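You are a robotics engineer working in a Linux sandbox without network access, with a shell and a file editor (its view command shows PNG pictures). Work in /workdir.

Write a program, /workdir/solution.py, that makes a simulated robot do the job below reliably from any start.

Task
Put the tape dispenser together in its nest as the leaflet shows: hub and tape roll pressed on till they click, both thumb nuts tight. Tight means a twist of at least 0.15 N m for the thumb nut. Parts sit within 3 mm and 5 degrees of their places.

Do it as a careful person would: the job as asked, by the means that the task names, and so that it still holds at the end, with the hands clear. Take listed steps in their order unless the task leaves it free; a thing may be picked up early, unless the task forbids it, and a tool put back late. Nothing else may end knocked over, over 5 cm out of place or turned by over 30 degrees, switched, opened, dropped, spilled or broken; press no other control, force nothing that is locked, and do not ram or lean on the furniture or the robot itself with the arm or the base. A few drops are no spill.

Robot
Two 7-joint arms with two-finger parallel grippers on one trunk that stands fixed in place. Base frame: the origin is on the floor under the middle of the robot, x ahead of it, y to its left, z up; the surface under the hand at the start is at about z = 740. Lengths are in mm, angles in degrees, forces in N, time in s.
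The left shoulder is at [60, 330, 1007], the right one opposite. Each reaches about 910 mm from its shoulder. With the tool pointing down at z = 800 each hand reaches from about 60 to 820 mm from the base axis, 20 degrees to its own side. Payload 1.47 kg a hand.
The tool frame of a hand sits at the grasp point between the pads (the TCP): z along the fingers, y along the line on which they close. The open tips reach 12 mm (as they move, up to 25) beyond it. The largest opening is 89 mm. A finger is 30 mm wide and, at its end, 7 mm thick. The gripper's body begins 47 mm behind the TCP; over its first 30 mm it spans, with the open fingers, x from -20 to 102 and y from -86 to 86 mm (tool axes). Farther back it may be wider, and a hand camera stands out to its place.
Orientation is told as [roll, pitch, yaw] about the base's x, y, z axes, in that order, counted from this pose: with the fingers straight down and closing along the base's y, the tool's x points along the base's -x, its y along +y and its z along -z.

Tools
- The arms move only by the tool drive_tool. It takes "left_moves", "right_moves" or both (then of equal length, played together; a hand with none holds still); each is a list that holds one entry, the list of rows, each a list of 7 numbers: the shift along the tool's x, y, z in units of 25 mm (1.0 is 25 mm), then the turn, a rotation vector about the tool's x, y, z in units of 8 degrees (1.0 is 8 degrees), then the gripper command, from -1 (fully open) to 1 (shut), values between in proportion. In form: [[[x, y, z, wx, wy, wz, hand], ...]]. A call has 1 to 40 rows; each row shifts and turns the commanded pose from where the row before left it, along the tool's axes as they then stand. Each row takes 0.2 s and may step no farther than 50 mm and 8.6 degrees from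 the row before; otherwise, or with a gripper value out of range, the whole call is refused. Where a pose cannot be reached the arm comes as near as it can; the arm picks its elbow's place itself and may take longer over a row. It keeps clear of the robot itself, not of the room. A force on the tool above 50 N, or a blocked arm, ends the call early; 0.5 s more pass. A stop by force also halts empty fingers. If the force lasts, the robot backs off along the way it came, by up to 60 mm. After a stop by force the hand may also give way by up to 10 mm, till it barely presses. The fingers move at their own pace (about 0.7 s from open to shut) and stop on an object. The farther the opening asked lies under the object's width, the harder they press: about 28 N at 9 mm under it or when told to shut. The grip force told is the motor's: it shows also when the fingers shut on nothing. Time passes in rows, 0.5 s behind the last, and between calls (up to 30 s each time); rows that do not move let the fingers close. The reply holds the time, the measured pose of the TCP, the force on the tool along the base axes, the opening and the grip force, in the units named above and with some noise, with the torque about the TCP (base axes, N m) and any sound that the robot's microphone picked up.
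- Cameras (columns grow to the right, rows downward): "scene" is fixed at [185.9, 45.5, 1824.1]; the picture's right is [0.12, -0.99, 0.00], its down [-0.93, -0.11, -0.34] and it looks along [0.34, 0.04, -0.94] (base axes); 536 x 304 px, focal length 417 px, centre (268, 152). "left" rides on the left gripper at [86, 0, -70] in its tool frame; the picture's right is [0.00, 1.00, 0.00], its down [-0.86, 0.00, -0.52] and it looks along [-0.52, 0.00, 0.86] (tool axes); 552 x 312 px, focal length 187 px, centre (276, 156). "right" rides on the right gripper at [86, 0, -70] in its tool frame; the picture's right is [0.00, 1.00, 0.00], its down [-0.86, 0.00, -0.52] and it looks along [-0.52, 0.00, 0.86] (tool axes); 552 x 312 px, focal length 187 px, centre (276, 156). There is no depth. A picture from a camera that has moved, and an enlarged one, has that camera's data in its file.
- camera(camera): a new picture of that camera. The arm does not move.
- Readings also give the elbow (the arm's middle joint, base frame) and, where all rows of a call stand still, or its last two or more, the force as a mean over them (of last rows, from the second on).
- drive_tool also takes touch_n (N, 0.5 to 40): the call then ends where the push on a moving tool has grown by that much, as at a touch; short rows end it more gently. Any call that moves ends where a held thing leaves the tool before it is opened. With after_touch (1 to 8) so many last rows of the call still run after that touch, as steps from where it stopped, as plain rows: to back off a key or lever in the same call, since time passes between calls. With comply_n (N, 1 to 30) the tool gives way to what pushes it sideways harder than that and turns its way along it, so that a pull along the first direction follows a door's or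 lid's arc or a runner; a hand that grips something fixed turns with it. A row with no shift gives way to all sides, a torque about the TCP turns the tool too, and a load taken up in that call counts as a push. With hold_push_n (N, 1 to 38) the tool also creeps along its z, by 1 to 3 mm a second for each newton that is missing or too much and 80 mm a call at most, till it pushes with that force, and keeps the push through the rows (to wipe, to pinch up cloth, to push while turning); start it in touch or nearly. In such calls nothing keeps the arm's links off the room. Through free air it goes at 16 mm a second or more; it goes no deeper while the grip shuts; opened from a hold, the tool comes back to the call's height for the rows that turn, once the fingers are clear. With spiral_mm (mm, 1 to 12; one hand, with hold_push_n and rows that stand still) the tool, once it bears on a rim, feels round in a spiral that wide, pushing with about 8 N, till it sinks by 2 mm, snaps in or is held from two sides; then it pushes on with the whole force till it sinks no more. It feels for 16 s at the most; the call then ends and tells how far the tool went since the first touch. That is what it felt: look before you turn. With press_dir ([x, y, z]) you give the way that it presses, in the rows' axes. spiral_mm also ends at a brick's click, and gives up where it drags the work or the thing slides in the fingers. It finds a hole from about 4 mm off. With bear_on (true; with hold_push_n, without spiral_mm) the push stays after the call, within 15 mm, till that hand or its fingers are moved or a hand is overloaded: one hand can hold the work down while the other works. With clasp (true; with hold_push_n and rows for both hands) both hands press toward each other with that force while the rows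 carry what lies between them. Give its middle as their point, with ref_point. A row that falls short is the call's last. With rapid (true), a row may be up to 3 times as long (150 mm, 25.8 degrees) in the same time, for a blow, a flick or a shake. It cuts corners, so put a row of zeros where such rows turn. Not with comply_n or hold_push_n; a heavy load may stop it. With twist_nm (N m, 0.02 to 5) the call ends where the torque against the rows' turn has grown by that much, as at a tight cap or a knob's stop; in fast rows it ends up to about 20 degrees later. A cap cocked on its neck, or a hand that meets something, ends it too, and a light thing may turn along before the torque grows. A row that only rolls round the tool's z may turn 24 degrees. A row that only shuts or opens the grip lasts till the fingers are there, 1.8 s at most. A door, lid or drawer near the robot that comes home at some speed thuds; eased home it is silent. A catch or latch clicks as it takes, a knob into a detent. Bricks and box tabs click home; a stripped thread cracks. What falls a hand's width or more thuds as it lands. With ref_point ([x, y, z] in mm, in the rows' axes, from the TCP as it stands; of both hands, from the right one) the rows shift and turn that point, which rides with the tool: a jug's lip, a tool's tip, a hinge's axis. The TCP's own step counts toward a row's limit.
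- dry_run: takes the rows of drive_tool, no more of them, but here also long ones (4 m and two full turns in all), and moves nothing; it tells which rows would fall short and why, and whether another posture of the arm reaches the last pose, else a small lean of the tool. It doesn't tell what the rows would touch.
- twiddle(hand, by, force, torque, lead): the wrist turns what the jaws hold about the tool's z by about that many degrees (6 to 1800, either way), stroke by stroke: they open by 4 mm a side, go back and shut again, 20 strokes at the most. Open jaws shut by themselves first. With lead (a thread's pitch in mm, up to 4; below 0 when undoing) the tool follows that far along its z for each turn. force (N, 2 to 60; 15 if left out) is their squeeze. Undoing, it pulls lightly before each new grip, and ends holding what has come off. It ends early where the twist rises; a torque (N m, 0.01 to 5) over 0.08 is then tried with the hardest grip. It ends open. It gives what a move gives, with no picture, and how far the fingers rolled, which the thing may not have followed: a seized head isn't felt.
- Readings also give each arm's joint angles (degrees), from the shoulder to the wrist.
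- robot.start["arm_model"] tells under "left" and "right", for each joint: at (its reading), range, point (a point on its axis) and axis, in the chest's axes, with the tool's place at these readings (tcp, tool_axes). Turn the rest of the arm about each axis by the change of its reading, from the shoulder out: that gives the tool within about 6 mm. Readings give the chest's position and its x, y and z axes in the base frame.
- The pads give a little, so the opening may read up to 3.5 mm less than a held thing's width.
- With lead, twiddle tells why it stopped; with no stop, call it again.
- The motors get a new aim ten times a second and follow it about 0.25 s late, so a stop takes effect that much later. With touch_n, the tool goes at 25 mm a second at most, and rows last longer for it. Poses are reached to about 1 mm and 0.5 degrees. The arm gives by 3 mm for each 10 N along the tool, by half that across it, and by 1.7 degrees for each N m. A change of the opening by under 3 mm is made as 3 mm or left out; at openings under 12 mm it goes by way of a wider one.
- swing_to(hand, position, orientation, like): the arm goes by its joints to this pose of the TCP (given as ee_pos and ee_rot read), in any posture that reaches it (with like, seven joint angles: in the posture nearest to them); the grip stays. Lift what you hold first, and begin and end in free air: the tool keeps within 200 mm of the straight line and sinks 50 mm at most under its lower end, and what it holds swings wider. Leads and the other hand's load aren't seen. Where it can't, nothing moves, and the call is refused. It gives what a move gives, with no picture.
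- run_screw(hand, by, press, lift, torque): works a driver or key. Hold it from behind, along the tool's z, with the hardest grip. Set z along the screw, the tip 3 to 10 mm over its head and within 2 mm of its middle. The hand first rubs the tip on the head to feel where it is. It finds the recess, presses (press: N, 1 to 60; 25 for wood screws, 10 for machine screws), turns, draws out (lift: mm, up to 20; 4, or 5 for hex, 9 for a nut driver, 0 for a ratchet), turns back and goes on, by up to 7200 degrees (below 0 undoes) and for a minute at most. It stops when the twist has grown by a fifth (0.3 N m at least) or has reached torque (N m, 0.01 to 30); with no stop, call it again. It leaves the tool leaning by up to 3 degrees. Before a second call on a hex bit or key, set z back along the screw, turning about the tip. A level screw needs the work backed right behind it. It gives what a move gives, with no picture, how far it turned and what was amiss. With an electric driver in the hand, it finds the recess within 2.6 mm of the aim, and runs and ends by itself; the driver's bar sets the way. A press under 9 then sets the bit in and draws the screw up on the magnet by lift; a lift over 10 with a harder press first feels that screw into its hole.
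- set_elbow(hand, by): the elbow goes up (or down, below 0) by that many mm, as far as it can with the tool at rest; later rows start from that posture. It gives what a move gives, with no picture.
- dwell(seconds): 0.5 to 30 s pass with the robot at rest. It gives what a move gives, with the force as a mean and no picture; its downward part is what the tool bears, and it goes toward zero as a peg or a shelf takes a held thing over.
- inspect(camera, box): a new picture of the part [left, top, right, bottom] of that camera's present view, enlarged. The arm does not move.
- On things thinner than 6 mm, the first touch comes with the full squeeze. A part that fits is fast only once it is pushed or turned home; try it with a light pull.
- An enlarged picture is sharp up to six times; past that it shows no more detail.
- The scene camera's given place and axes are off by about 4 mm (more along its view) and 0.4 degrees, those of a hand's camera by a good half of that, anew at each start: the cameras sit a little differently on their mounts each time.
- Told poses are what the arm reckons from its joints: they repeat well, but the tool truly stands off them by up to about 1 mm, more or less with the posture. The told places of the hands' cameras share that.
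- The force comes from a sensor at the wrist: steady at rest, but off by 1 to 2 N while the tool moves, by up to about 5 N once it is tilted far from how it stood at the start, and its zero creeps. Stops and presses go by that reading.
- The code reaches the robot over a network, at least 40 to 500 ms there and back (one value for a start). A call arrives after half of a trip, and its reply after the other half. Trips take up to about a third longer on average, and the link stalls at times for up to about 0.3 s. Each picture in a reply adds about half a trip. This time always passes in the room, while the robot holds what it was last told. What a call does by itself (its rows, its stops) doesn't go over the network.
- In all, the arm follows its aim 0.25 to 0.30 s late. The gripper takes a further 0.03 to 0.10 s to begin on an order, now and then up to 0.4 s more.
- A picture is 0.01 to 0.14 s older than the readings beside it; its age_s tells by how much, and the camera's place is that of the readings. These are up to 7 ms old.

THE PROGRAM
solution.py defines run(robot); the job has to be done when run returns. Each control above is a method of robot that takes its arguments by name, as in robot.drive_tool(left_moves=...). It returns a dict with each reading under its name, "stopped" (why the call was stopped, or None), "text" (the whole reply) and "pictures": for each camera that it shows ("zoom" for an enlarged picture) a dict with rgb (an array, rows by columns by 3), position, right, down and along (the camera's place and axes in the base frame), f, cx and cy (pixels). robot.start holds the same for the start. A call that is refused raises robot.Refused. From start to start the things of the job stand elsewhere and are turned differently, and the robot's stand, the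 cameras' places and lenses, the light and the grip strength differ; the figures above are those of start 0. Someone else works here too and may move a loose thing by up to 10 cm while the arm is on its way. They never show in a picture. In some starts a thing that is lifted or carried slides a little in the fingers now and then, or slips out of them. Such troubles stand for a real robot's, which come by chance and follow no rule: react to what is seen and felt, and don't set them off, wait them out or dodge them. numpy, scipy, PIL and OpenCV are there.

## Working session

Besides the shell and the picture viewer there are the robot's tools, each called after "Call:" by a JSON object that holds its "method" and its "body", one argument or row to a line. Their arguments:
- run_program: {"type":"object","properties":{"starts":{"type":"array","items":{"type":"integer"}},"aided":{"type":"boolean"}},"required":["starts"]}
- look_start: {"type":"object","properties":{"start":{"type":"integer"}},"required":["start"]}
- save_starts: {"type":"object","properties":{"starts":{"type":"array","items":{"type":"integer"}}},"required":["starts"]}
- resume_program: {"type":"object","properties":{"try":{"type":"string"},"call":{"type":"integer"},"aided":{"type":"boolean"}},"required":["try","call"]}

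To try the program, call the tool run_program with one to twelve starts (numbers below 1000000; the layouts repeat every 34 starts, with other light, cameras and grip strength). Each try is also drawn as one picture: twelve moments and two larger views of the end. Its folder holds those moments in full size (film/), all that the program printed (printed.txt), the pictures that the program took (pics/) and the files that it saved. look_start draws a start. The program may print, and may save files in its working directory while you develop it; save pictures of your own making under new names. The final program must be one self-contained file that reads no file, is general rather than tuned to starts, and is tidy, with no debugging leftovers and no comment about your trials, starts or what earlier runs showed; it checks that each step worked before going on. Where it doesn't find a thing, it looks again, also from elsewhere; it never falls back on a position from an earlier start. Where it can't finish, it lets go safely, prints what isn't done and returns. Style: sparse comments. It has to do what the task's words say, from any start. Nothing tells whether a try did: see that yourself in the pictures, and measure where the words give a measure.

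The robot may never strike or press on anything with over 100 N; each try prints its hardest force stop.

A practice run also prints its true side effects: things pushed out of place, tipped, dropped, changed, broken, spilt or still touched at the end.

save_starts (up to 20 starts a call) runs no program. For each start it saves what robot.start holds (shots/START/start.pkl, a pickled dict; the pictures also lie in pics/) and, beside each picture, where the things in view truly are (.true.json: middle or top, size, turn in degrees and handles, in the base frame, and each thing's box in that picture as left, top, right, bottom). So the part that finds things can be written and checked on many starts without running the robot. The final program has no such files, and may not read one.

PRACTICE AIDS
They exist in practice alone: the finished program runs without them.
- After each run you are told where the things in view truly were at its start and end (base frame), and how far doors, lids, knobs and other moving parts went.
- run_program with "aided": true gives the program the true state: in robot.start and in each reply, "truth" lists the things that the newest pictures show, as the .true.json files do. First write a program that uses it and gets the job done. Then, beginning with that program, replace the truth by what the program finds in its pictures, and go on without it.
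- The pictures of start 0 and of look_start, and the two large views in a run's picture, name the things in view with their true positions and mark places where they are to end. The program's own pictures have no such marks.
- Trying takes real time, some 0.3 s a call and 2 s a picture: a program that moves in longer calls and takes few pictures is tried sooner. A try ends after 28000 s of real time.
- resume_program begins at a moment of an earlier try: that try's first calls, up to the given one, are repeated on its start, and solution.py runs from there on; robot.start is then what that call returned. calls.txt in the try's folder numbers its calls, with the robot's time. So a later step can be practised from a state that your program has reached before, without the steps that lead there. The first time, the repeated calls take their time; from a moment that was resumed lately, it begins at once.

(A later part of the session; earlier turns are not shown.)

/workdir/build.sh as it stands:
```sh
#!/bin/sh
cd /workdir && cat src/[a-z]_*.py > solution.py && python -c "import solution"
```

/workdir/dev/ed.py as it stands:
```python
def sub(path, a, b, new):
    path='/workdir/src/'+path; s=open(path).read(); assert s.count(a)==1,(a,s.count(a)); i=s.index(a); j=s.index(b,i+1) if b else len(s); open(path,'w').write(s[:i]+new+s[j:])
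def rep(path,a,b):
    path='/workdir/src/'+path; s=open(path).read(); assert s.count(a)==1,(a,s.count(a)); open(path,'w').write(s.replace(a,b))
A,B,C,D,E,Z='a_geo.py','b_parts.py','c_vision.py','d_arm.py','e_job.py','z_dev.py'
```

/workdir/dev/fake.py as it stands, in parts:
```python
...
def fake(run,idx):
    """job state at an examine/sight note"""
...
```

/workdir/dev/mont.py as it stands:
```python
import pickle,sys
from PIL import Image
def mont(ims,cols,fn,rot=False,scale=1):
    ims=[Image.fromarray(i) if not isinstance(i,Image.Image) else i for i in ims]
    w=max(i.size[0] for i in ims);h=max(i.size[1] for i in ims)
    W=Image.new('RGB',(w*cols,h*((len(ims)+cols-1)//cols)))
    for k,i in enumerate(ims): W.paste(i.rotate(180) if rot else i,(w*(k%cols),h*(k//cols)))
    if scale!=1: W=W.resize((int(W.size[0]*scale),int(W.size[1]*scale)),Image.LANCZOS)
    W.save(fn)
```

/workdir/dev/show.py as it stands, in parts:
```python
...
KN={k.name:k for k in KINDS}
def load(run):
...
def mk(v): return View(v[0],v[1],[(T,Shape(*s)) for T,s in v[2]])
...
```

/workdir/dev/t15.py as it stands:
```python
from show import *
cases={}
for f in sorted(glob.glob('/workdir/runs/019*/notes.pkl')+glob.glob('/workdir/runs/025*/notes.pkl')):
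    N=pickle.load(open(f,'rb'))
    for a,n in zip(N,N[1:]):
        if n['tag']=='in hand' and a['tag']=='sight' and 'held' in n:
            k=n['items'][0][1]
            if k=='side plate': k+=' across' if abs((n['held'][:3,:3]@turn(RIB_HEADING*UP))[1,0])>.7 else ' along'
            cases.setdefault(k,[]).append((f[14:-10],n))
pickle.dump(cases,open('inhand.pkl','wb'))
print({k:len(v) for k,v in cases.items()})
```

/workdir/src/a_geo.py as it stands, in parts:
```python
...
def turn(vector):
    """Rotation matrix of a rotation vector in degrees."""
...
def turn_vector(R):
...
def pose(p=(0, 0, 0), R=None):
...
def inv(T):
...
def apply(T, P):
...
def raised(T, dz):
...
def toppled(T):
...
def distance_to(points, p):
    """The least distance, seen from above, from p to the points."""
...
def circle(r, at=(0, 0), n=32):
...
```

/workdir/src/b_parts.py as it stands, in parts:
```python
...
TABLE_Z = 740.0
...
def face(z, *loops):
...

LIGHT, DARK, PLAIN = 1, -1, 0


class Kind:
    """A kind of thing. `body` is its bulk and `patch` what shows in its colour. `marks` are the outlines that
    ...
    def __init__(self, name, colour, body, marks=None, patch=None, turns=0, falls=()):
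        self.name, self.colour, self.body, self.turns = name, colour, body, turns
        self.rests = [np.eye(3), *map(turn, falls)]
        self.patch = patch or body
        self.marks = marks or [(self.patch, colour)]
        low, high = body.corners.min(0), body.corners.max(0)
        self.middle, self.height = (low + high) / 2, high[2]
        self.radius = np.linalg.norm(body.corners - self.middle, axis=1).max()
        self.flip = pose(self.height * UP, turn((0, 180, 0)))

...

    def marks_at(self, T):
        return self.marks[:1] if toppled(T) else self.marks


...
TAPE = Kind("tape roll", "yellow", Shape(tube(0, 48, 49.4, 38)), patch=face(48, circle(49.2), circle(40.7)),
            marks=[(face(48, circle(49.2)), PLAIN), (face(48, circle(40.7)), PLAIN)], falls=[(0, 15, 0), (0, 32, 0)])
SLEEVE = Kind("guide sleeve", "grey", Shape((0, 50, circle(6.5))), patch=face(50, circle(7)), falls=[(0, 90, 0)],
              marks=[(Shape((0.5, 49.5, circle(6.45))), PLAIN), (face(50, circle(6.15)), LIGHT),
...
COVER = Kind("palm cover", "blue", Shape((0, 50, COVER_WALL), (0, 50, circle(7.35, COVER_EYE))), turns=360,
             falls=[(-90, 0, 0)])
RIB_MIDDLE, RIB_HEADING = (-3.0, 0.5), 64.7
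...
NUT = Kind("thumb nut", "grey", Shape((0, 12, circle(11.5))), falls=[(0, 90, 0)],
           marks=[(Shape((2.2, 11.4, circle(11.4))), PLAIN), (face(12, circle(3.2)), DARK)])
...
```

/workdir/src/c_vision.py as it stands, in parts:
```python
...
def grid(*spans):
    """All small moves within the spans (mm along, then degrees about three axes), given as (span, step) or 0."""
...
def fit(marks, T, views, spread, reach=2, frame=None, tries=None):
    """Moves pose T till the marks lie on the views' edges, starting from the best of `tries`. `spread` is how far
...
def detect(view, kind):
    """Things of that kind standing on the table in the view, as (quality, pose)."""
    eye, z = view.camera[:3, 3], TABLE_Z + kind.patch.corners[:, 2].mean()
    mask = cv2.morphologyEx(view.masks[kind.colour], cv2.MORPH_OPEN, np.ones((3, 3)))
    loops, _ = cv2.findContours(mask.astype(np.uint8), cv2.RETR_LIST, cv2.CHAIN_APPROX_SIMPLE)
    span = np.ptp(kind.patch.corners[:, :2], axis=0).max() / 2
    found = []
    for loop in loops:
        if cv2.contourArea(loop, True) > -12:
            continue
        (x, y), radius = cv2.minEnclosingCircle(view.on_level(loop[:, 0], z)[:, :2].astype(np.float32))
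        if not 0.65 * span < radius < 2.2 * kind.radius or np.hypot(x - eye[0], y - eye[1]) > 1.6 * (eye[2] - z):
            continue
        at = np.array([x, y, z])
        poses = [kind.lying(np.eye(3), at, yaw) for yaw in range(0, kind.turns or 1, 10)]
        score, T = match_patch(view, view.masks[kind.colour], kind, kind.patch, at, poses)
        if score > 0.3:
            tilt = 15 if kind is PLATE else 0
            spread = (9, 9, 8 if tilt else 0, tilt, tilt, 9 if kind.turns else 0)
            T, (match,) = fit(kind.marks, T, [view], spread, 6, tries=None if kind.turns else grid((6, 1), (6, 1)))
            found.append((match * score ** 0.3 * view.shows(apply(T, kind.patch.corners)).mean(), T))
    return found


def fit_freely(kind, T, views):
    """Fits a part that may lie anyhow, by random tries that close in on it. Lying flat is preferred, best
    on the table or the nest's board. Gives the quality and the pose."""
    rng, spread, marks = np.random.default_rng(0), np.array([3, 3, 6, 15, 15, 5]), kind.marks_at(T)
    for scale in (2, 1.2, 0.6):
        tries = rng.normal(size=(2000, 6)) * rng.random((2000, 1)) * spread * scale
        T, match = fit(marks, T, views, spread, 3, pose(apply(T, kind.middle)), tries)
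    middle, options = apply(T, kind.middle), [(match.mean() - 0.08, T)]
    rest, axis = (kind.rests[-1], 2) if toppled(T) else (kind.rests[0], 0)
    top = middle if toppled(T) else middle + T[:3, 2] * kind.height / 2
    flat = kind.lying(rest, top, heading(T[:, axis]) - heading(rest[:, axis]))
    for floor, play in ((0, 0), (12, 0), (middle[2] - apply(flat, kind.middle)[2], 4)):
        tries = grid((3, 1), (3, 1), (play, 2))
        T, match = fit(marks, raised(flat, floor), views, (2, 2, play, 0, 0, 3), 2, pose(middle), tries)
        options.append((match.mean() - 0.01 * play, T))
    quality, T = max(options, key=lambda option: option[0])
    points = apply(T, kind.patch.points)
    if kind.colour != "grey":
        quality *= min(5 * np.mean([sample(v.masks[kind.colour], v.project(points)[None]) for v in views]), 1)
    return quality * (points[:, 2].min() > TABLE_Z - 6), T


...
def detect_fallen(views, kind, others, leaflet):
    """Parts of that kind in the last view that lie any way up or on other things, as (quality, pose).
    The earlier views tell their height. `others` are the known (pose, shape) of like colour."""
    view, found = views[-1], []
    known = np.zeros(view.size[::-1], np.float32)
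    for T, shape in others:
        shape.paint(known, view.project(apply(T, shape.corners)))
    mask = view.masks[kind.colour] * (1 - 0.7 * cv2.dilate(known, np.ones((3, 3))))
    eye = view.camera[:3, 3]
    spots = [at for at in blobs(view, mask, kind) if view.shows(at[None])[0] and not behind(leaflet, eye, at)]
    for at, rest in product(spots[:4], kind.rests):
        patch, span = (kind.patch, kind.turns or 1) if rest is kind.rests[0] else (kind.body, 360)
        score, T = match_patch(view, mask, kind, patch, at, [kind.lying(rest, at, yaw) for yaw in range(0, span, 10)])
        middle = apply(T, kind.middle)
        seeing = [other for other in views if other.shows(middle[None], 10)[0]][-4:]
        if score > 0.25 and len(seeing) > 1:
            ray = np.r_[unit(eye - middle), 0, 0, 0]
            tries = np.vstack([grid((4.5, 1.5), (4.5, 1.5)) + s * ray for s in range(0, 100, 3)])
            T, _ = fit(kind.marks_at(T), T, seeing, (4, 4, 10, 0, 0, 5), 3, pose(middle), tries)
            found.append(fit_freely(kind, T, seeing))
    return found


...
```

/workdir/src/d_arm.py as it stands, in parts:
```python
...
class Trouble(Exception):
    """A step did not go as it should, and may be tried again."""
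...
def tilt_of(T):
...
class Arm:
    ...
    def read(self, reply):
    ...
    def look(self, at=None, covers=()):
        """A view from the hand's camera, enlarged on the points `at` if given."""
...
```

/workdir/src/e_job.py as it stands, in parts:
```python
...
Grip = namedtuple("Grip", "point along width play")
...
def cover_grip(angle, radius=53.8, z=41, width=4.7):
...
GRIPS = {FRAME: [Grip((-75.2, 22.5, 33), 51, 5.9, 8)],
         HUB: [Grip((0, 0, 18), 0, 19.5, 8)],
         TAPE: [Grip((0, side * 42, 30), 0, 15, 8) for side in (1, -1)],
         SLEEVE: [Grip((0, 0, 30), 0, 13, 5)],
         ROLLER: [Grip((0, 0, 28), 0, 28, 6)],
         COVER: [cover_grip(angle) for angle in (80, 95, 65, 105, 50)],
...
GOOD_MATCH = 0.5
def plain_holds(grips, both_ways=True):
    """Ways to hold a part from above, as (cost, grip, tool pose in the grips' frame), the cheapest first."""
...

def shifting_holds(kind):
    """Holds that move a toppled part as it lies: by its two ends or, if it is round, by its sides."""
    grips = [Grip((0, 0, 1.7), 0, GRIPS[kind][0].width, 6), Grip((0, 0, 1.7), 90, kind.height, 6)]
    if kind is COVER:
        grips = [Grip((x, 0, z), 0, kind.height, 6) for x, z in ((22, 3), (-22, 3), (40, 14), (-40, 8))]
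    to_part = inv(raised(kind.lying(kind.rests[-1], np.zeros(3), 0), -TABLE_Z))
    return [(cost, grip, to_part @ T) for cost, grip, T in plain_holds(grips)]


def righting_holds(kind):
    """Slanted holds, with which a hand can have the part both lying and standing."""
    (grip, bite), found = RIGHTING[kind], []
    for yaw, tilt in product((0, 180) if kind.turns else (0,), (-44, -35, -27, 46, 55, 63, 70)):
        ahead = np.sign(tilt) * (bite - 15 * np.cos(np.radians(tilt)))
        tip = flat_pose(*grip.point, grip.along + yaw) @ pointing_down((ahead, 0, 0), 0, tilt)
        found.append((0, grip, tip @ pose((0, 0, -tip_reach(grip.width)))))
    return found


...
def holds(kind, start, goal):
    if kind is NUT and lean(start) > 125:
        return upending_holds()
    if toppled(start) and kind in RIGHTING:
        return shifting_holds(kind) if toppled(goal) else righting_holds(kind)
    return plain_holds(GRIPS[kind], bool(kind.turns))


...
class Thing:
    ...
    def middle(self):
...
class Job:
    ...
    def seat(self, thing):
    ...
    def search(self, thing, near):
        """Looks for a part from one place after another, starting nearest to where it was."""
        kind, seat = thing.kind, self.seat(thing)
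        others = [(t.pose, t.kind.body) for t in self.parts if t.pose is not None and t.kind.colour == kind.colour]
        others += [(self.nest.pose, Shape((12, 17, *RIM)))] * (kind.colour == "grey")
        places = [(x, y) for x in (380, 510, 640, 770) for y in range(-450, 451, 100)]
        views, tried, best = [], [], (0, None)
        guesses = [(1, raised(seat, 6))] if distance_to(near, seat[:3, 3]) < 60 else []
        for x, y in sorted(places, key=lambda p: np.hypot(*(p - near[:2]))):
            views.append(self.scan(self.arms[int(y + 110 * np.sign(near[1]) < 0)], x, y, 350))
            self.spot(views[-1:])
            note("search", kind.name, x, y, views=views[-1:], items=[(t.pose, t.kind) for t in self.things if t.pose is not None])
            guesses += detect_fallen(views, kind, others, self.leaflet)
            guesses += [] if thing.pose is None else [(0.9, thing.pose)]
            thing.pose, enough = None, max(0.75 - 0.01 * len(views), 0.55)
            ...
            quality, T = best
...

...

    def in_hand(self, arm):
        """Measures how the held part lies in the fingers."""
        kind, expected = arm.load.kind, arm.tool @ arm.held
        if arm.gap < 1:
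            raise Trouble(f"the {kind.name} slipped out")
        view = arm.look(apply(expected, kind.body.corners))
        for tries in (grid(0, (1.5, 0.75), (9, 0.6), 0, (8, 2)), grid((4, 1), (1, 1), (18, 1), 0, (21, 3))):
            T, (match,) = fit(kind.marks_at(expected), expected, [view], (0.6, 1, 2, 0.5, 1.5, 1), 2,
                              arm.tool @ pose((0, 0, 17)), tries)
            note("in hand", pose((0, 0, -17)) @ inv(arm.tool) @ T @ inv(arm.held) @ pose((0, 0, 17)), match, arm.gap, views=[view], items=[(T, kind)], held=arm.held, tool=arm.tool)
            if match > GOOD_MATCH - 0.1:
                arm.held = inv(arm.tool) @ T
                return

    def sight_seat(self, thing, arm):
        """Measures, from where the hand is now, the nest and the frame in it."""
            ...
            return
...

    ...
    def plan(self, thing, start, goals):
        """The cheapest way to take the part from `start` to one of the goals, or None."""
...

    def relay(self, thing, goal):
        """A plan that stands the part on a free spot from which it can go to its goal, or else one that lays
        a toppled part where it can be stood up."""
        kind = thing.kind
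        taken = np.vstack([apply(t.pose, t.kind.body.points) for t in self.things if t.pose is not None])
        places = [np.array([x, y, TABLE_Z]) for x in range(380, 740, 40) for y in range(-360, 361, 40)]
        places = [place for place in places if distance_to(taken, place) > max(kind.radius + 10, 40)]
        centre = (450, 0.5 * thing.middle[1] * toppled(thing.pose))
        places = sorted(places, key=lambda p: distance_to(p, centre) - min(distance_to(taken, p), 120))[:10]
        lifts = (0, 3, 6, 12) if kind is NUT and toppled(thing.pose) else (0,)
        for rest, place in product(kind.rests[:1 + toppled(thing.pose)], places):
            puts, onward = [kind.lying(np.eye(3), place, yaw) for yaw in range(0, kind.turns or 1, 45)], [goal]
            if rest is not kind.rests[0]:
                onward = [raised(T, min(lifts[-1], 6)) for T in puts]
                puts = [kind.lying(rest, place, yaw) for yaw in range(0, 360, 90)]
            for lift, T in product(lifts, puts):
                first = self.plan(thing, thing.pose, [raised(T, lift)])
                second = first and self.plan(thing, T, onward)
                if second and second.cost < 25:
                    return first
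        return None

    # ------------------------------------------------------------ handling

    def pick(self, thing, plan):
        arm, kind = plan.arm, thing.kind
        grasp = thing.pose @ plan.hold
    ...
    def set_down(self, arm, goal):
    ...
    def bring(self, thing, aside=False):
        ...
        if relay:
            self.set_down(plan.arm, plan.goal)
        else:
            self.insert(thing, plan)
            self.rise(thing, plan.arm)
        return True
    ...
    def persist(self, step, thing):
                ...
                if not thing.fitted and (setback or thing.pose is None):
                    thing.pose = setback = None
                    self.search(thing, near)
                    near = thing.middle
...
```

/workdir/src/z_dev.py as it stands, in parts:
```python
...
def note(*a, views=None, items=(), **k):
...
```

View /workdir/dev/a.png

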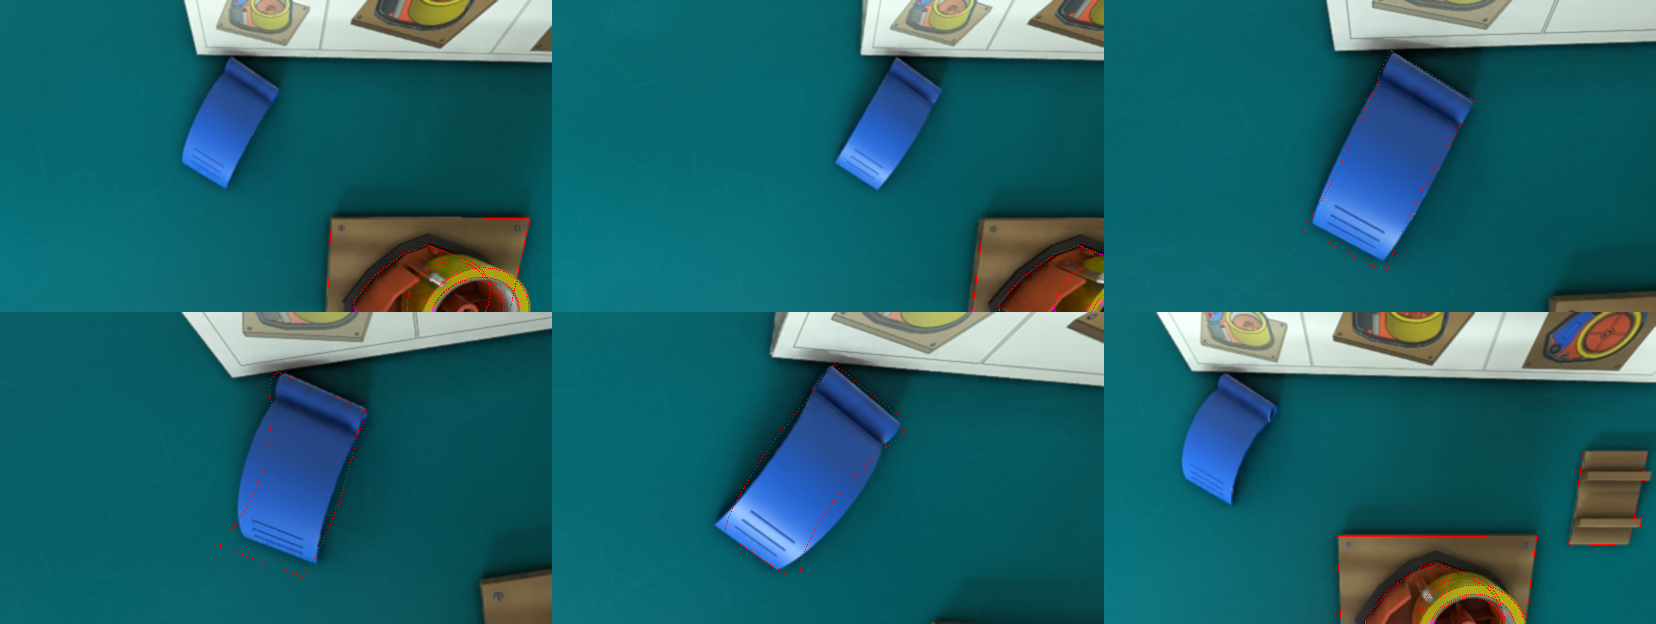

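```bash
cd /workdir/dev && cat > /tmp/e.py <<'EOF'
from ed import *
rep(B,"[np.eye(3), *map(turn, falls)]","[UPRIGHT, *falls]")
rep(B,"""LIGHT, DARK, PLAIN = 1, -1, 0
""","""LIGHT, DARK, PLAIN = 1, -1, 0
UPRIGHT, ON_SIDE, ON_BACK = np.eye(3), turn((0, 90, 0)), turn((-90, 0, 0))
ARCHED, ON_END = (turn((90, 0, 0)) @ turn((0, 0, angle)) for angle in (7.7, 100))
""")
rep(B,"""    def marks_at(""","""    def rest_at(self, T):
        return max(self.rests, key=lambda rest: rest[2] @ T[2, :3]) if toppled(T) else UPRIGHT

    def marks_at(""")
rep(B,""" (face(48, circle(40.7)), PLAIN)], falls=[(0, 15, 0), (0, 32, 0)])""",""" (face(48, circle(40.7)), PLAIN)],
            falls=[turn((0, 15, 0)), turn((0, 32, 0))])""")
s=open('/workdir/src/b_parts.py').read().replace("falls=[(0, 90, 0)]","falls=[ON_SIDE]").replace("falls=[(-90, 0, 0)]","falls=[ON_BACK, ARCHED]"); open('/workdir/src/b_parts.py','w').write(s)
rep(C,"rest, axis = (kind.rests[-1], 2) if toppled(T) else (kind.rests[0], 0)","rest, axis = kind.rest_at(T), 2 if toppled(T) else 0")
rep(C,"kind.lying(np.eye(3), at, yaw)","kind.lying(UPRIGHT, at, yaw)")
rep(C,"if rest is kind.rests[0] else","if rest is UPRIGHT else")
sub(E,"def shifting_holds","def righting_holds",'''def shifting_holds(kind, rest):
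    """Holds that move a toppled part as it lies: by its two ends or, if it is round, by its sides."""
    lying = raised(kind.lying(rest, np.zeros(3), 0), -TABLE_Z)
    grips = [Grip((0, 0, 1.7), 0, GRIPS[kind][0].width, 6), Grip((0, 0, 1.7), 90, kind.height, 6)]
    if kind is COVER:
        wall = apply(lying, [cover_grip(angle).point for angle in (66, 110, 42, 130)])
        grips = [Grip((x, 0, max(z - 10, 3)), 0, kind.height, 6) for x, _, z in wall]
    return [(cost, grip, inv(lying) @ T) for cost, grip, T in plain_holds(grips)]


''')
rep(E,"shifting_holds(kind) if","shifting_holds(kind, kind.rest_at(start)) if")
sub(E,"    def relay(","    # ------------------------------------------------------------ handling",'''    def relay(self, thing, goal):
        """A plan that puts the part on a free spot from which it gets on: standing if that can be, else lying.
        An arched cover is tipped over its end, from where it rolls onto its back."""
        kind = thing.kind
        taken = np.vstack([apply(t.pose, t.kind.body.points) for t in self.things if t.pose is not None])
        places = [np.array([x, y, TABLE_Z]) for x in range(380, 740, 40) for y in range(-360, 361, 40)]
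        places = [place for place in places if distance_to(taken, place) > max(kind.radius + 10, 40)]
        centre = (450, 0.5 * thing.middle[1] * toppled(thing.pose))
        places = sorted(places, key=lambda p: distance_to(p, centre) - min(distance_to(taken, p), 120))[:10]
        lifts = (0, 3, 6, 12) if kind is NUT and toppled(thing.pose) else (0,)
        rests = [ON_END, ARCHED] if kind.rest_at(thing.pose) is ARCHED else kind.rests[:1 + toppled(thing.pose)]
        for rest, place in product(rests, places):
            puts, onward = [kind.lying(rests[0], place, yaw) for yaw in range(0, kind.turns or 1, 45)], [goal]
            if rest is not rests[0]:
                onward = [raised(T, min(lifts[-1], 6)) for T in puts]
                puts = [kind.lying(rest, place, yaw) for yaw in range(0, 360, 90)]
            for lift, T in product(lifts, puts):
                first = self.plan(thing, thing.pose, [raised(T, lift)])
                if first and rest is ON_END:
                    if distance_to(taken, place - 50 * T[:3, 0] * 0 + 50 * T[:3, 1]) > 60:
                        return first
                elif first and (second := self.plan(thing, T, onward)) and second.cost < 25 + 60 * (rest is ARCHED):
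                    return first
        return None

'''.replace(" - 50 * T[:3, 0] * 0",""))
rep(E,"""            self.set_down(plan.arm, plan.goal)
        else:""","""            self.set_down(plan.arm, plan.goal)
            if np.allclose(plan.goal[2, :3], ON_END[2]):
                self.search(thing, thing.middle)
        else:""")
rep(E,"""        kind, seat = thing.kind, self.seat(thing)
        others = [""","""        kind, seat, thing.pose = thing.kind, self.seat(thing), None
        others = [""")
rep(E,"""                    thing.pose = setback = None
""","""                    setback = None
""")
EOF
PYTHONPATH=. python /tmp/e.py; cat > t17.py <<'EOF'
from fake import *
N=load('027_start90'); job,t=fake('027_start90',33)
vs=[mk(N[i]['views'][0]) for i in (31,32)]
F=detect_fallen(vs,COVER,[],job.leaflet)
for q,T in F: print(q,apply(T,COVER.middle),T[2,:3])
q,T=fit_freely(COVER,max(F,key=lambda f:f[0])[1],[mk(v) for v in N[33]['views']]); print(q,apply(T,COVER.middle),T[2,:3])
t.pose=T
for k in range(3):
    t0=time.time(); p=job.relay(t,raised(job.seat(t),10)); print(time.time()-t0,p and (p.cost,p.arm.side,p.grip.point,tilt_of(p.start@p.hold),tilt_of(p.goal@p.hold),p.goal[:3,3],p.goal[2,:3]))
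    t.pose=p.goal
    if np.allclose(p.goal[2,:3],ON_END[2]): break
EOF
python t17.py
```

```text
0.0 [812.77 286.86 758.06] [ 0.48 -0.65  0.58]
0.6675579739433695 [809.53 293.22 769.39] [-0. -1.  0.]
0.9330992094913887 [812.53 291.3  750.81] [0.13 0.99 0.  ]
0.9420842945849032 [812.29 291.38 750.81] [0.13 0.99 0.  ]
0.2750823497772217 (np.float64(35.94727338515438), 'left', (np.float64(19.78539373621949), 0, np.float64(14.12815696981697)), np.float64(27.999997862684467), np.float64(64.3), array([442.8 , 178.16, 790.24]), array([ 0.98, -0.17,  0.  ]))
```

```bash
cd /workdir/dev && cat > /tmp/e.py <<'EOF'
from ed import *
sub(E,"                if first and rest is ON_END:","        return None\n\n    # ---","""                if first and rest is ON_END:
                    if distance_to(taken, place + 50 * T[:3, 1]) > 60:
                        return first
                elif first and (second := self.plan(thing, T, onward)) and (second.cost < 25 or rest is ARCHED):
                    return first
""")
EOF
PYTHONPATH=. python /tmp/e.py; cd ..; awk '/# plan thumb/{p++} p==2' runs/027_start84/log.txt | grep -E "^# (plan|sight|closed|in hand|down)|truth thumb" | head -22 | cut -c1-140; cd dev; python show.py 027_start84 $(grep "# in hand" ../runs/027_start84/log.txt | tail -2 | sed 's/.*@//' | paste -sd,) 1.5
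```

```text
# plan thumb nut  22.52 right 0 20.00 41 <681.4 108.2 819.5|-0.0 0.0 15.4>
# sight thumb nut <617.0 -246.3 740.2|0.0 -0.0 30.0> <0.0 1.3 0.2|0.0 -0.0 -0.0> [0.87 0.79] @51
  truth thumb nut (618.0, -246.0, 746.0) tilt 0 yaw 118.0
# closed 22.80 <-0.3 -0.2 0.8|0.1 0.0 0.0>
  truth thumb nut (618.0, -246.0, 757.0) tilt 0 yaw 118.0
  truth thumb nut (680.0, 109.0, 847.0) tilt 0 yaw 104.0
# in hand <-0.9 0.1 -1.4|-0.0 7.5 0.2> 0.64 22.80 @52
  truth thumb nut (680.0, 109.0, 845.0) tilt 7 yaw 103.0
  truth thumb nut (680.0, 109.0, 846.0) tilt 7 yaw 103.0
# in hand <-0.0 0.1 1.4|0.1 -5.0 0.2> 0.70 22.80 @54
  truth thumb nut (679.0, 109.0, 844.0) tilt 3 yaw 103.0
  truth thumb nut (681.0, 109.0, 841.0) tilt 3 yaw 103.0
  truth thumb nut (681.0, 109.0, 838.0) tilt 3 yaw 103.0
  truth thumb nut (681.0, 109.0, 835.0) tilt 3 yaw 103.0
  truth thumb nut (681.0, 109.0, 825.0) tilt 0 yaw 103.0
# down <-0.1 0.5 6.3|0.2 0.0 0.2> [0.90 -0.10 0.30]
  truth thumb nut (681.0, 107.0, 824.0) tilt 0 yaw -41.0
  truth thumb nut (607.0, 143.0, 818.0) tilt 0 yaw -7.0
  truth thumb nut (681.0, 108.0, 824.0) tilt 0 yaw -41.0
  truth thumb nut (680.0, 108.0, 824.0) tilt 0 yaw -41.0
  truth thumb nut (606.0, 143.0, 818.0) tilt 0 yaw -6.0
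  truth thumb nut (681.0, 109.0, 824.0) tilt 0 yaw 175.0
```

View /workdir/dev/a.png

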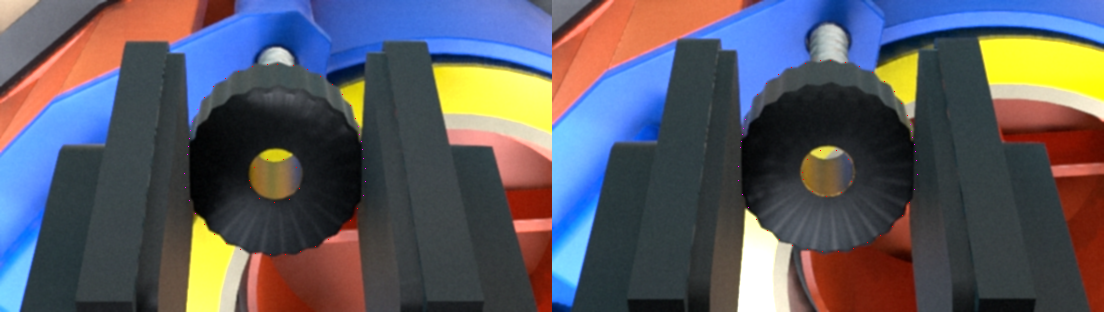

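```bash
cd /workdir && python - <<'EOF'
import glob,re
for f in sorted(glob.glob('runs/0[12]*/log.txt')):
    last={};name=None
    for l in open(f):
        m=re.match(r'  truth (.*?) \((.*?)\) tilt (\d+)',l)
        if m and float(m[2].split(',')[2])>826: t=(m[1],m[3])
        if l.startswith('# in hand'):
            v=[float(x) for x in re.findall(r'-?[\d.]+',l)[:7]]
            if len(v)==7 and (abs(v[4])>2 or abs(v[2])>2.2) and 'plate' not in t[0] and f[5:8]>='019': print(f[5:-8],t,v)
EOF
```

```text
019_start40 ('dispenser frame', '0') [-0.3, 0.1, 10.5, 0.3, -0.3, 0.1, 0.92]
019_start41 ('palm cover', '4') [0.1, 0.2, 1.1, -1.9, 3.1, -0.6, 0.91]
020_start53 ('roll hub', '1') [1.9, 0.1, -4.8, 0.5, 0.4, 0.0, 0.91]
020_start53 ('spare tape roll', '0') [0.4, -0.3, 5.6, -0.3, 0.2, 1.0, 0.95]
020_start53 ('spare tape roll', '0') [-0.1, 0.1, 6.1, -0.4, 0.3, 0.1, 0.94]
021_start58 ('rubber roller', '1') [-0.4, -0.3, -1.6, 0.1, 3.3, -0.0, 0.84]
021_start58 ('thumb nut', '180') [0.8, -0.2, -1.5, 0.2, 4.0, 0.1, 0.78]
021_start58 ('thumb nut', '0') [-0.2, -0.2, 0.1, 0.0, -2.9, 0.1, 0.8]
022_start57 ('rubber roller', '0') [1.8, 0.0, -2.4, 0.1, -1.8, 0.1, 0.76]
022_start59 ('thumb nut', '180') [1.3, -0.6, -0.7, -0.0, 4.1, -0.2, 0.7]
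023_start60 ('rubber roller', '6') [0.1, 0.0, -0.0, 0.4, -4.9, -0.0, 0.83]
023_start60 ('rubber roller', '8') [0.3, -0.0, -0.1, -0.4, -7.4, -0.0, 0.79]
023_start60 ('rubber roller', '9') [-0.0, -0.1, -0.7, -2.5, 8.9, -0.4, 0.86]
023_start60 ('rubber roller', '5') [-0.4, 0.6, -7.6, -1.6, -4.0, -0.2, 0.02]
023_start60 ('rubber roller', '5') [-0.1, 0.3, -14.7, -0.3, -17.8, -0.1, 0.24]
023_start60 ('rubber roller', '5') [-0.5, 0.0, -14.7, -1.7, -18.6, 0.1, 0.23]
023_start60 ('rubber roller', '6') [-0.3, 0.6, -18.8, -0.2, -13.6, 0.1, 0.28]
023_start60 ('rubber roller', '6') [-0.1, -0.1, -6.1, -0.3, 9.6, 0.1, 0.1]
023_start60 ('rubber roller', '6') [-0.8, 0.2, -18.7, -1.1, -12.8, 0.1, 0.3]
023_start60 ('rubber roller', '6') [0.8, 0.6, -0.6, -1.2, 3.7, -0.1, 0.1]
023_start60 ('rubber roller', '6') [0.2, 0.7, -12.0, 0.3, -21.1, -0.2, 0.23]
023_start60 ('rubber roller', '6') [-1.6, 0.4, -20.0, -0.2, -10.0, -0.1, 0.34]
023_start60 ('rubber roller', '5') [-0.5, 0.6, -18.7, -0.1, -13.4, -0.1, 0.28]
023_start60 ('rubber roller', '5') [0.2, 0.1, -0.4, -0.1, 2.2, -0.0, 0.1]
023_start60 ('rubber roller', '5') [-0.4, 0.5, -12.7, 0.4, -19.8, -0.0, 0.24]
023_start60 ('rubber roller', '5') [0.7, 0.1, -2.3, 0.0, 3.8, 0.0, 0.1]
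023_start60 ('rubber roller', '5') [0.3, 0.6, -14.8, -0.3, -19.4, -0.1, 0.23]
023_start60 ('rubber roller', '6') [0.3, 0.3, -3.3, 0.8, 5.1, 0.0, 0.09]
023_start60 ('rubber roller', '6') [-0.2, 0.6, -19.1, -0.1, -13.4, -0.0, 0.27]
023_start60 ('rubber roller', '5') [0.5, -0.2, -10.0, 0.9, 1.4, -0.1, 0.1]
023_start60 ('rubber roller', '5') [-0.3, 0.5, -16.0, -0.3, -17.5, -0.0, 0.21]
023_start60 ('rubber roller', '5') [-0.3, -0.0, -19.2, -0.4, -13.0, -0.1, 0.28]
023_start60 ('rubber roller', '5') [-0.0, -2.3, -1.0, -0.2, 3.1, -0.1, 0.14]
023_start60 ('rubber roller', '5') [0.1, 1.0, -12.6, 0.5, -21.0, -0.1, 0.24]
023_start60 ('rubber roller', '6') [-0.1, 0.2, -22.0, -0.1, -11.4, 0.0, 0.27]
023_start60 ('rubber roller', '5') [0.7, -0.2, -9.4, 0.0, 0.3, -0.1, 0.08]
023_start60 ('rubber roller', '5') [-0.3, 0.5, -20.0, -0.2, -12.4, -0.1, 0.29]
023_start60 ('rubber roller', '6') [0.3, -2.4, -3.5, 1.0, 3.2, 0.1, 0.16]
023_start60 ('rubber roller', '6') [0.0, 0.3, -14.9, -0.4, -18.5, 0.1, 0.24]
023_start60 ('rubber roller', '6') [-0.1, -3.0, -4.0, 0.8, 5.0, 0.1, 0.19]
023_start60 ('rubber roller', '6') [-0.4, 0.5, -18.9, -0.2, -13.4, -0.1, 0.28]
023_start60 ('rubber roller', '5') [-0.3, 1.7, -8.4, 0.9, -5.0, 0.0, 0.09]
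023_start60 ('rubber roller', '5') [-0.4, 0.8, -19.7, 0.1, -13.2, -0.2, 0.28]
023_start60 ('rubber roller', '7') [-0.3, 1.3, -8.1, -0.4, -5.5, -0.0, 0.08]
023_start60 ('rubber roller', '7') [0.2, 1.5, -14.1, 1.2, -20.0, -0.3, 0.24]
023_start60 ('rubber roller', '7') [-0.1, 0.8, -8.7, -0.1, -4.8, -0.1, 0.06]
023_start60 ('rubber roller', '7') [-0.9, 1.3, -12.8, 0.0, -21.1, 0.0, 0.23]
023_start60 ('rubber roller', '7') [-0.5, 0.8, -4.9, -0.1, -8.8, -0.1, 0.1]
023_start60 ('rubber roller', '7') [-0.9, 1.0, -18.3, -0.1, -14.8, 0.0, 0.26]
023_start60 ('rubber roller', '7') [-0.9, 0.2, -9.3, -1.5, -4.4, -0.2, 0.09]
023_start60 ('rubber roller', '7') [-0.4, 0.9, -18.2, 0.1, -17.0, -0.1, 0.17]
023_start60 ('rubber roller', '9') [-0.4, 0.2, -10.7, -0.2, -6.4, -0.1, 0.09]
023_start60 ('rubber roller', '9') [-0.4, 1.4, -14.1, 0.5, -20.6, -0.1, 0.23]
023_start60 ('rubber roller', '9') [-1.0, 0.1, -9.8, -1.9, -9.2, 0.1, 0.13]
023_start60 ('rubber roller', '9') [-12.9, 0.7, -13.3, -0.1, 0.7, -0.0, 0.71]
023_start60 ('rubber roller', '11') [-0.5, 0.1, -7.3, -0.1, -0.6, 0.1, 0.17]
023_start60 ('rubber roller', '11') [-0.0, -0.3, -8.4, -0.0, 0.7, 0.0, 0.18]
023_start60 ('rubber roller', '11') [-0.5, -1.7, -7.4, -2.5, -0.2, 0.2, 0.23]
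023_start60 ('rubber roller', '11') [-1.9, -1.0, -6.0, -4.2, 0.2, -0.1, 0.24]
023_start60 ('rubber roller', '11') [-1.2, 0.6, -7.3, -0.2, -1.4, -0.1, 0.2]
023_start60 ('rubber roller', '11') [-0.4, -1.9, -15.2, -2.3, 15.9, -0.1, 0.53]
023_start60 ('rubber roller', '8') [-0.2, 1.4, -8.2, 0.4, -2.5, -0.7, 0.47]
023_start60 ('rubber roller', '10') [0.6, -1.1, -4.0, 0.3, 4.9, -0.2, 0.7]
023_start60 ('rubber roller', '8') [0.2, -0.1, -2.0, 0.2, 2.7, -0.2, 0.74]
023_start60 ('rubber roller', '9') [-0.3, -0.1, -2.9, 0.2, 4.9, -0.4, 0.94]
023_start60 ('rubber roller', '39') [-0.2, -0.4, -7.5, -0.2, 5.2, 0.3, 0.4]
023_start60 ('rubber roller', '39') [0.7, -1.3, 10.6, -0.3, -1.4, 0.6, 0.34]
023_start60 ('rubber roller', '39') [3.3, -1.0, 8.4, -0.2, -0.3, 0.2, 0.37]
023_start60 ('rubber roller', '39') [0.6, -1.8, 6.5, 1.0, -9.9, -4.6, 0.37]
023_start60 ('rubber roller', '39') [2.6, -1.4, 10.6, 0.2, -0.3, -0.6, 0.38]
023_start60 ('rubber roller', '39') [0.3, -1.1, 8.0, 0.6, -8.7, -1.5, 0.32]
023_start60 ('rubber roller', '39') [0.3, -1.8, 12.4, 0.3, -0.7, -0.9, 0.37]
023_start60 ('rubber roller', '39') [1.7, -0.7, 9.8, 0.3, 0.6, -0.9, 0.37]
023_start60 ('rubber roller', '39') [-0.0, -0.7, 11.8, 0.2, -0.6, -0.6, 0.37]
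023_start60 ('rubber roller', '39') [1.6, -2.0, 9.5, 0.2, -0.8, -0.9, 0.38]
023_start60 ('rubber roller', '39') [3.3, -1.2, 7.9, -0.3, -0.8, 0.3, 0.37]
023_start60 ('rubber roller', '39') [4.5, -1.1, 6.6, 0.2, -0.3, -0.5, 0.36]
023_start60 ('rubber roller', '39') [-0.2, -1.7, 11.9, -0.1, 3.2, 0.4, 0.38]
023_start60 ('rubber roller', '39') [0.2, 0.0, 7.1, -0.3, -10.0, 0.6, 0.35]
023_start60 ('rubber roller', '39') [1.8, -1.3, 9.7, -0.0, -0.4, -0.1, 0.35]
023_start60 ('rubber roller', '39') [2.7, -1.7, 8.9, 0.4, -1.2, -1.2, 0.38]
023_start60 ('rubber roller', '39') [2.2, -1.3, 9.7, -0.0, -0.8, -0.1, 0.37]
023_start60 ('rubber roller', '39') [1.0, -2.2, 9.1, 0.6, -2.2, -2.1, 0.37]
023_start60 ('rubber roller', '39') [0.4, -1.8, 10.4, 0.2, -0.3, -0.4, 0.35]
023_start60 ('rubber roller', '39') [4.9, -0.7, 6.2, -0.1, 0.1, 0.3, 0.36]
023_start60 ('rubber roller', '39') [2.8, -1.1, 8.7, 0.0, 0.5, 0.0, 0.38]
023_start62 ('palm cover', '3') [-0.7, 0.1, -1.4, 1.2, 3.2, 0.3, 0.9]
023_start62 ('palm cover', '0') [0.3, -0.4, 2.3, 0.4, -0.1, -0.5, 0.89]
023_start62 ('thumb nut', '89') [0.2, 0.1, 0.4, 0.3, 4.1, 0.9, 0.81]
023_start63 ('palm cover', '0') [-0.2, -0.3, 3.6, 0.6, -0.3, -1.1, 0.91]
023_start66 ('dispenser frame', '0') [0.3, 0.7, 8.4, 0.2, -0.5, 0.1, 0.86]
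023_start66 ('spare tape roll', '1') [0.6, -0.2, -8.9, -0.5, 4.2, 1.4, 0.6]
023_start66 ('spare tape roll', '1') [0.2, 0.5, 2.8, -0.1, -0.5, -1.2, 0.94]
023_start66 ('palm cover', '90') [0.9, 0.3, -0.5, -0.0, -3.1, 0.2, 0.88]
023_start66 ('thumb nut', '3') [-0.2, 0.1, -1.2, -0.1, 2.4, -0.1, 0.88]
023_start67 ('palm cover', '90') [-2.2, 0.0, 1.6, 0.0, -2.4, 0.1, 0.86]
023_start67 ('thumb nut', '90') [-0.0, 0.2, -0.7, 0.1, 2.2, 0.4, 0.82]
025_start68 ('spare tape roll', '0') [-0.6, 0.5, 5.6, -0.1, -0.2, -0.5, 0.92]
025_start75 ('palm cover', '1') [-0.8, -0.6, 4.0, -1.7, 0.8, -0.4, 0.69]
027_start84 ('palm cover', '0') [-0.4, -0.2, 2.5, 0.2, 0.0, -1.2, 0.88]
027_start84 ('thumb nut', '0') [-0.9, 0.1, -1.4, -0.0, 7.5, 0.2, 0.64]
027_start84 ('thumb nut', '7') [-0.0, 0.1, 1.4, 0.1, -5.0, 0.2, 0.7]
```

```bash
cd /workdir/dev && cat > /tmp/e.py <<'EOF'
from ed import *
sub(E,"    def in_hand(","    def sight_seat",'''    def in_hand(self, arm):
        """Measures how the held part lies in the fingers, where it is likelier to slide than to swivel."""
        kind, expected = arm.load.kind, arm.tool @ arm.held
        if arm.gap < 1:
            raise Trouble(f"the {kind.name} slipped out")
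        view, needed = arm.look(apply(expected, kind.body.corners)), GOOD_MATCH - 0.1
        for swivel, tries in ((0.4, grid(0, (1.5, 0.75), (12, 0.6))), (1.5, grid((3, 1), (1, 1), (18, 1), 0, (20, 2)))):
            T, (match,) = fit(kind.marks_at(expected), expected, [view], (0.6, 1, 2, 0.5, swivel, 1), 2,
                              arm.tool @ pose((0, 0, 17)), tries)
            if match > needed:
                note("in hand", pose((0, 0, -17)) @ inv(arm.tool) @ T @ inv(expected) @ arm.tool @ pose((0, 0, 17)), match, arm.gap, views=[view], items=[(T, kind)], held=arm.held, tool=arm.tool)
                arm.held, needed = inv(arm.tool) @ T, match + 0.06

''')
EOF
PYTHONPATH=. python /tmp/e.py; sed -i 's#runs/025\*#runs/02[57]*#' t15.py; python t15.py; cat > t18.py <<'EOF'
from show import *
import lib,types
from multiprocessing import Pool
lib.note=lambda *a,**k:None
cases=pickle.load(open('inhand.pkl','rb'))
def one(key):
    out=[];t0=time.time();s=''
    for name,n in cases[key]:
        v=mk(n['views'][0]); arm=types.SimpleNamespace(load=Thing(KN[n['items'][0][1]]),tool=n['tool'],held=n['held'],gap=10,look=lambda *a:v)
        Job.in_hand(None,arm)
        D=pose((0,0,-17))@arm.held@inv(n['held'])@pose((0,0,17))
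        out.append(np.r_[D[:3,3],turn_vector(D[:3,:3])])
        if abs(out[-1][:5]).max()>1.6: s+='\n   %s %s'%(name,out[-1])
    out=np.array(out); med=np.median(out,0); return '%s %s %s %.1fs'%(key,med,1.48*np.median(abs(out-med),0),(time.time()-t0)/len(out))+s
if __name__=='__main__':
    with Pool() as p: print(*p.map(one,list(cases)),sep='\n')
EOF
python t18.py
```

```text
{'frame': 41, 'hub': 36, 'tape roll': 36, 'guide sleeve': 35, 'rubber roller': 35, 'palm cover': 41, 'side plate along': 25, 'thumb nut': 69, 'side plate across': 18}
frame [ 0.02  0.33 -0.09 -0.01 -0.13  0.21] [0.18 0.29 0.5  0.07 0.15 0.35] 0.3s
   027_start90 [ 0.92  0.12  1.83 -0.3   0.08  1.36]
hub [-0.24  0.   -0.07  0.03  0.12 -0.02] [0.33 0.21 0.27 0.13 0.1  0.07] 0.7s
tape roll [ 0.14 -0.17  0.01 -0.01 -0.04  0.21] [0.46 0.48 0.28 0.12 0.15 1.  ] 0.3s
   025_start68 [-0.41  0.47  5.52 -0.1  -0.12 -0.75]
   025_start72 [ 0.7  -0.26  2.18  0.08 -0.28  1.47]
guide sleeve [ 0.09  0.06 -0.21  0.3   0.19 -0.02] [0.23 0.22 0.48 0.47 0.15 0.04] 0.4s
   027_start84 [ 0.29  0.15 -1.97 -0.1   0.33 -0.05]
rubber roller [-0.17  0.02  0.09  0.09  0.14  0.02] [0.21 0.18 0.34 0.34 0.18 0.02] 0.3s
palm cover [-0.01 -0.07  0.39  0.11 -0.09  0.02] [0.28 0.43 1.19 0.34 0.19 0.6 ] 0.2s
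   019_start41 [ 0.23  0.2   1.28 -1.93  2.94 -0.51]
   019_start48 [-0.66 -0.37 -0.15  2.68 -0.24 -2.9 ]
   019_start48 [-0.2  -0.28  1.69 -0.3   0.05  0.27]
   025_start70 [ 0.18 -0.1   1.71 -0.22  0.01  0.39]
   025_start75 [-0.21 -0.55  4.28 -1.73  0.11 -0.62]
   027_start80 [-0.34 -0.29  1.92 -0.67 -0.62  3.28]
   027_start82 [-0.18 -0.31  0.18  2.93 -0.26 -2.56]
   027_start84 [-0.3  -0.07  1.2   3.09  0.1  -0.43]
   027_start84 [-0.34 -0.18  2.22  0.2  -0.04 -1.27]
side plate along [-0.01 -0.04  0.17 -0.01  0.3   0.2 ] [0.43 0.38 0.37 0.03 0.31 0.2 ] 0.2s
   019_start42 [-0.13 -0.    2.03  0.03  0.44  0.33]
thumb nut [-0.06  0.03  0.08 -0.02 -0.06  0.  ] [0.18 0.18 0.59 0.05 0.07 0.05] 0.2s
   019_start42 [ 0.15  0.07 -1.6   0.02  0.07 -0.05]
side plate across [ 0.07  0.18  0.42 -0.08 -0.08  0.16] [0.5  0.19 0.6  0.17 0.14 0.29] 0.2s
   025_start77 [-0.53  0.28  1.6  -0.23  0.02  0.22]
```

```bash
cd /workdir && grep -h "held thing left" runs/*/log.txt | grep -v "^#" | sed -E 's/.*_moves=([0-9]+).*stopped in row ([0-9]+).*/\2\/\1/' | paste -sd' '; ./build.sh
```

```text
4/5 6/18 11/18 8/14 11/13 5/24 11/16 12/14 5/23 8/11 40/40 6/11 6/38 5/23 20/29 5/29 5/5 12/21 12/24 8/19 14/23 9/20 8/28 5/23
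```

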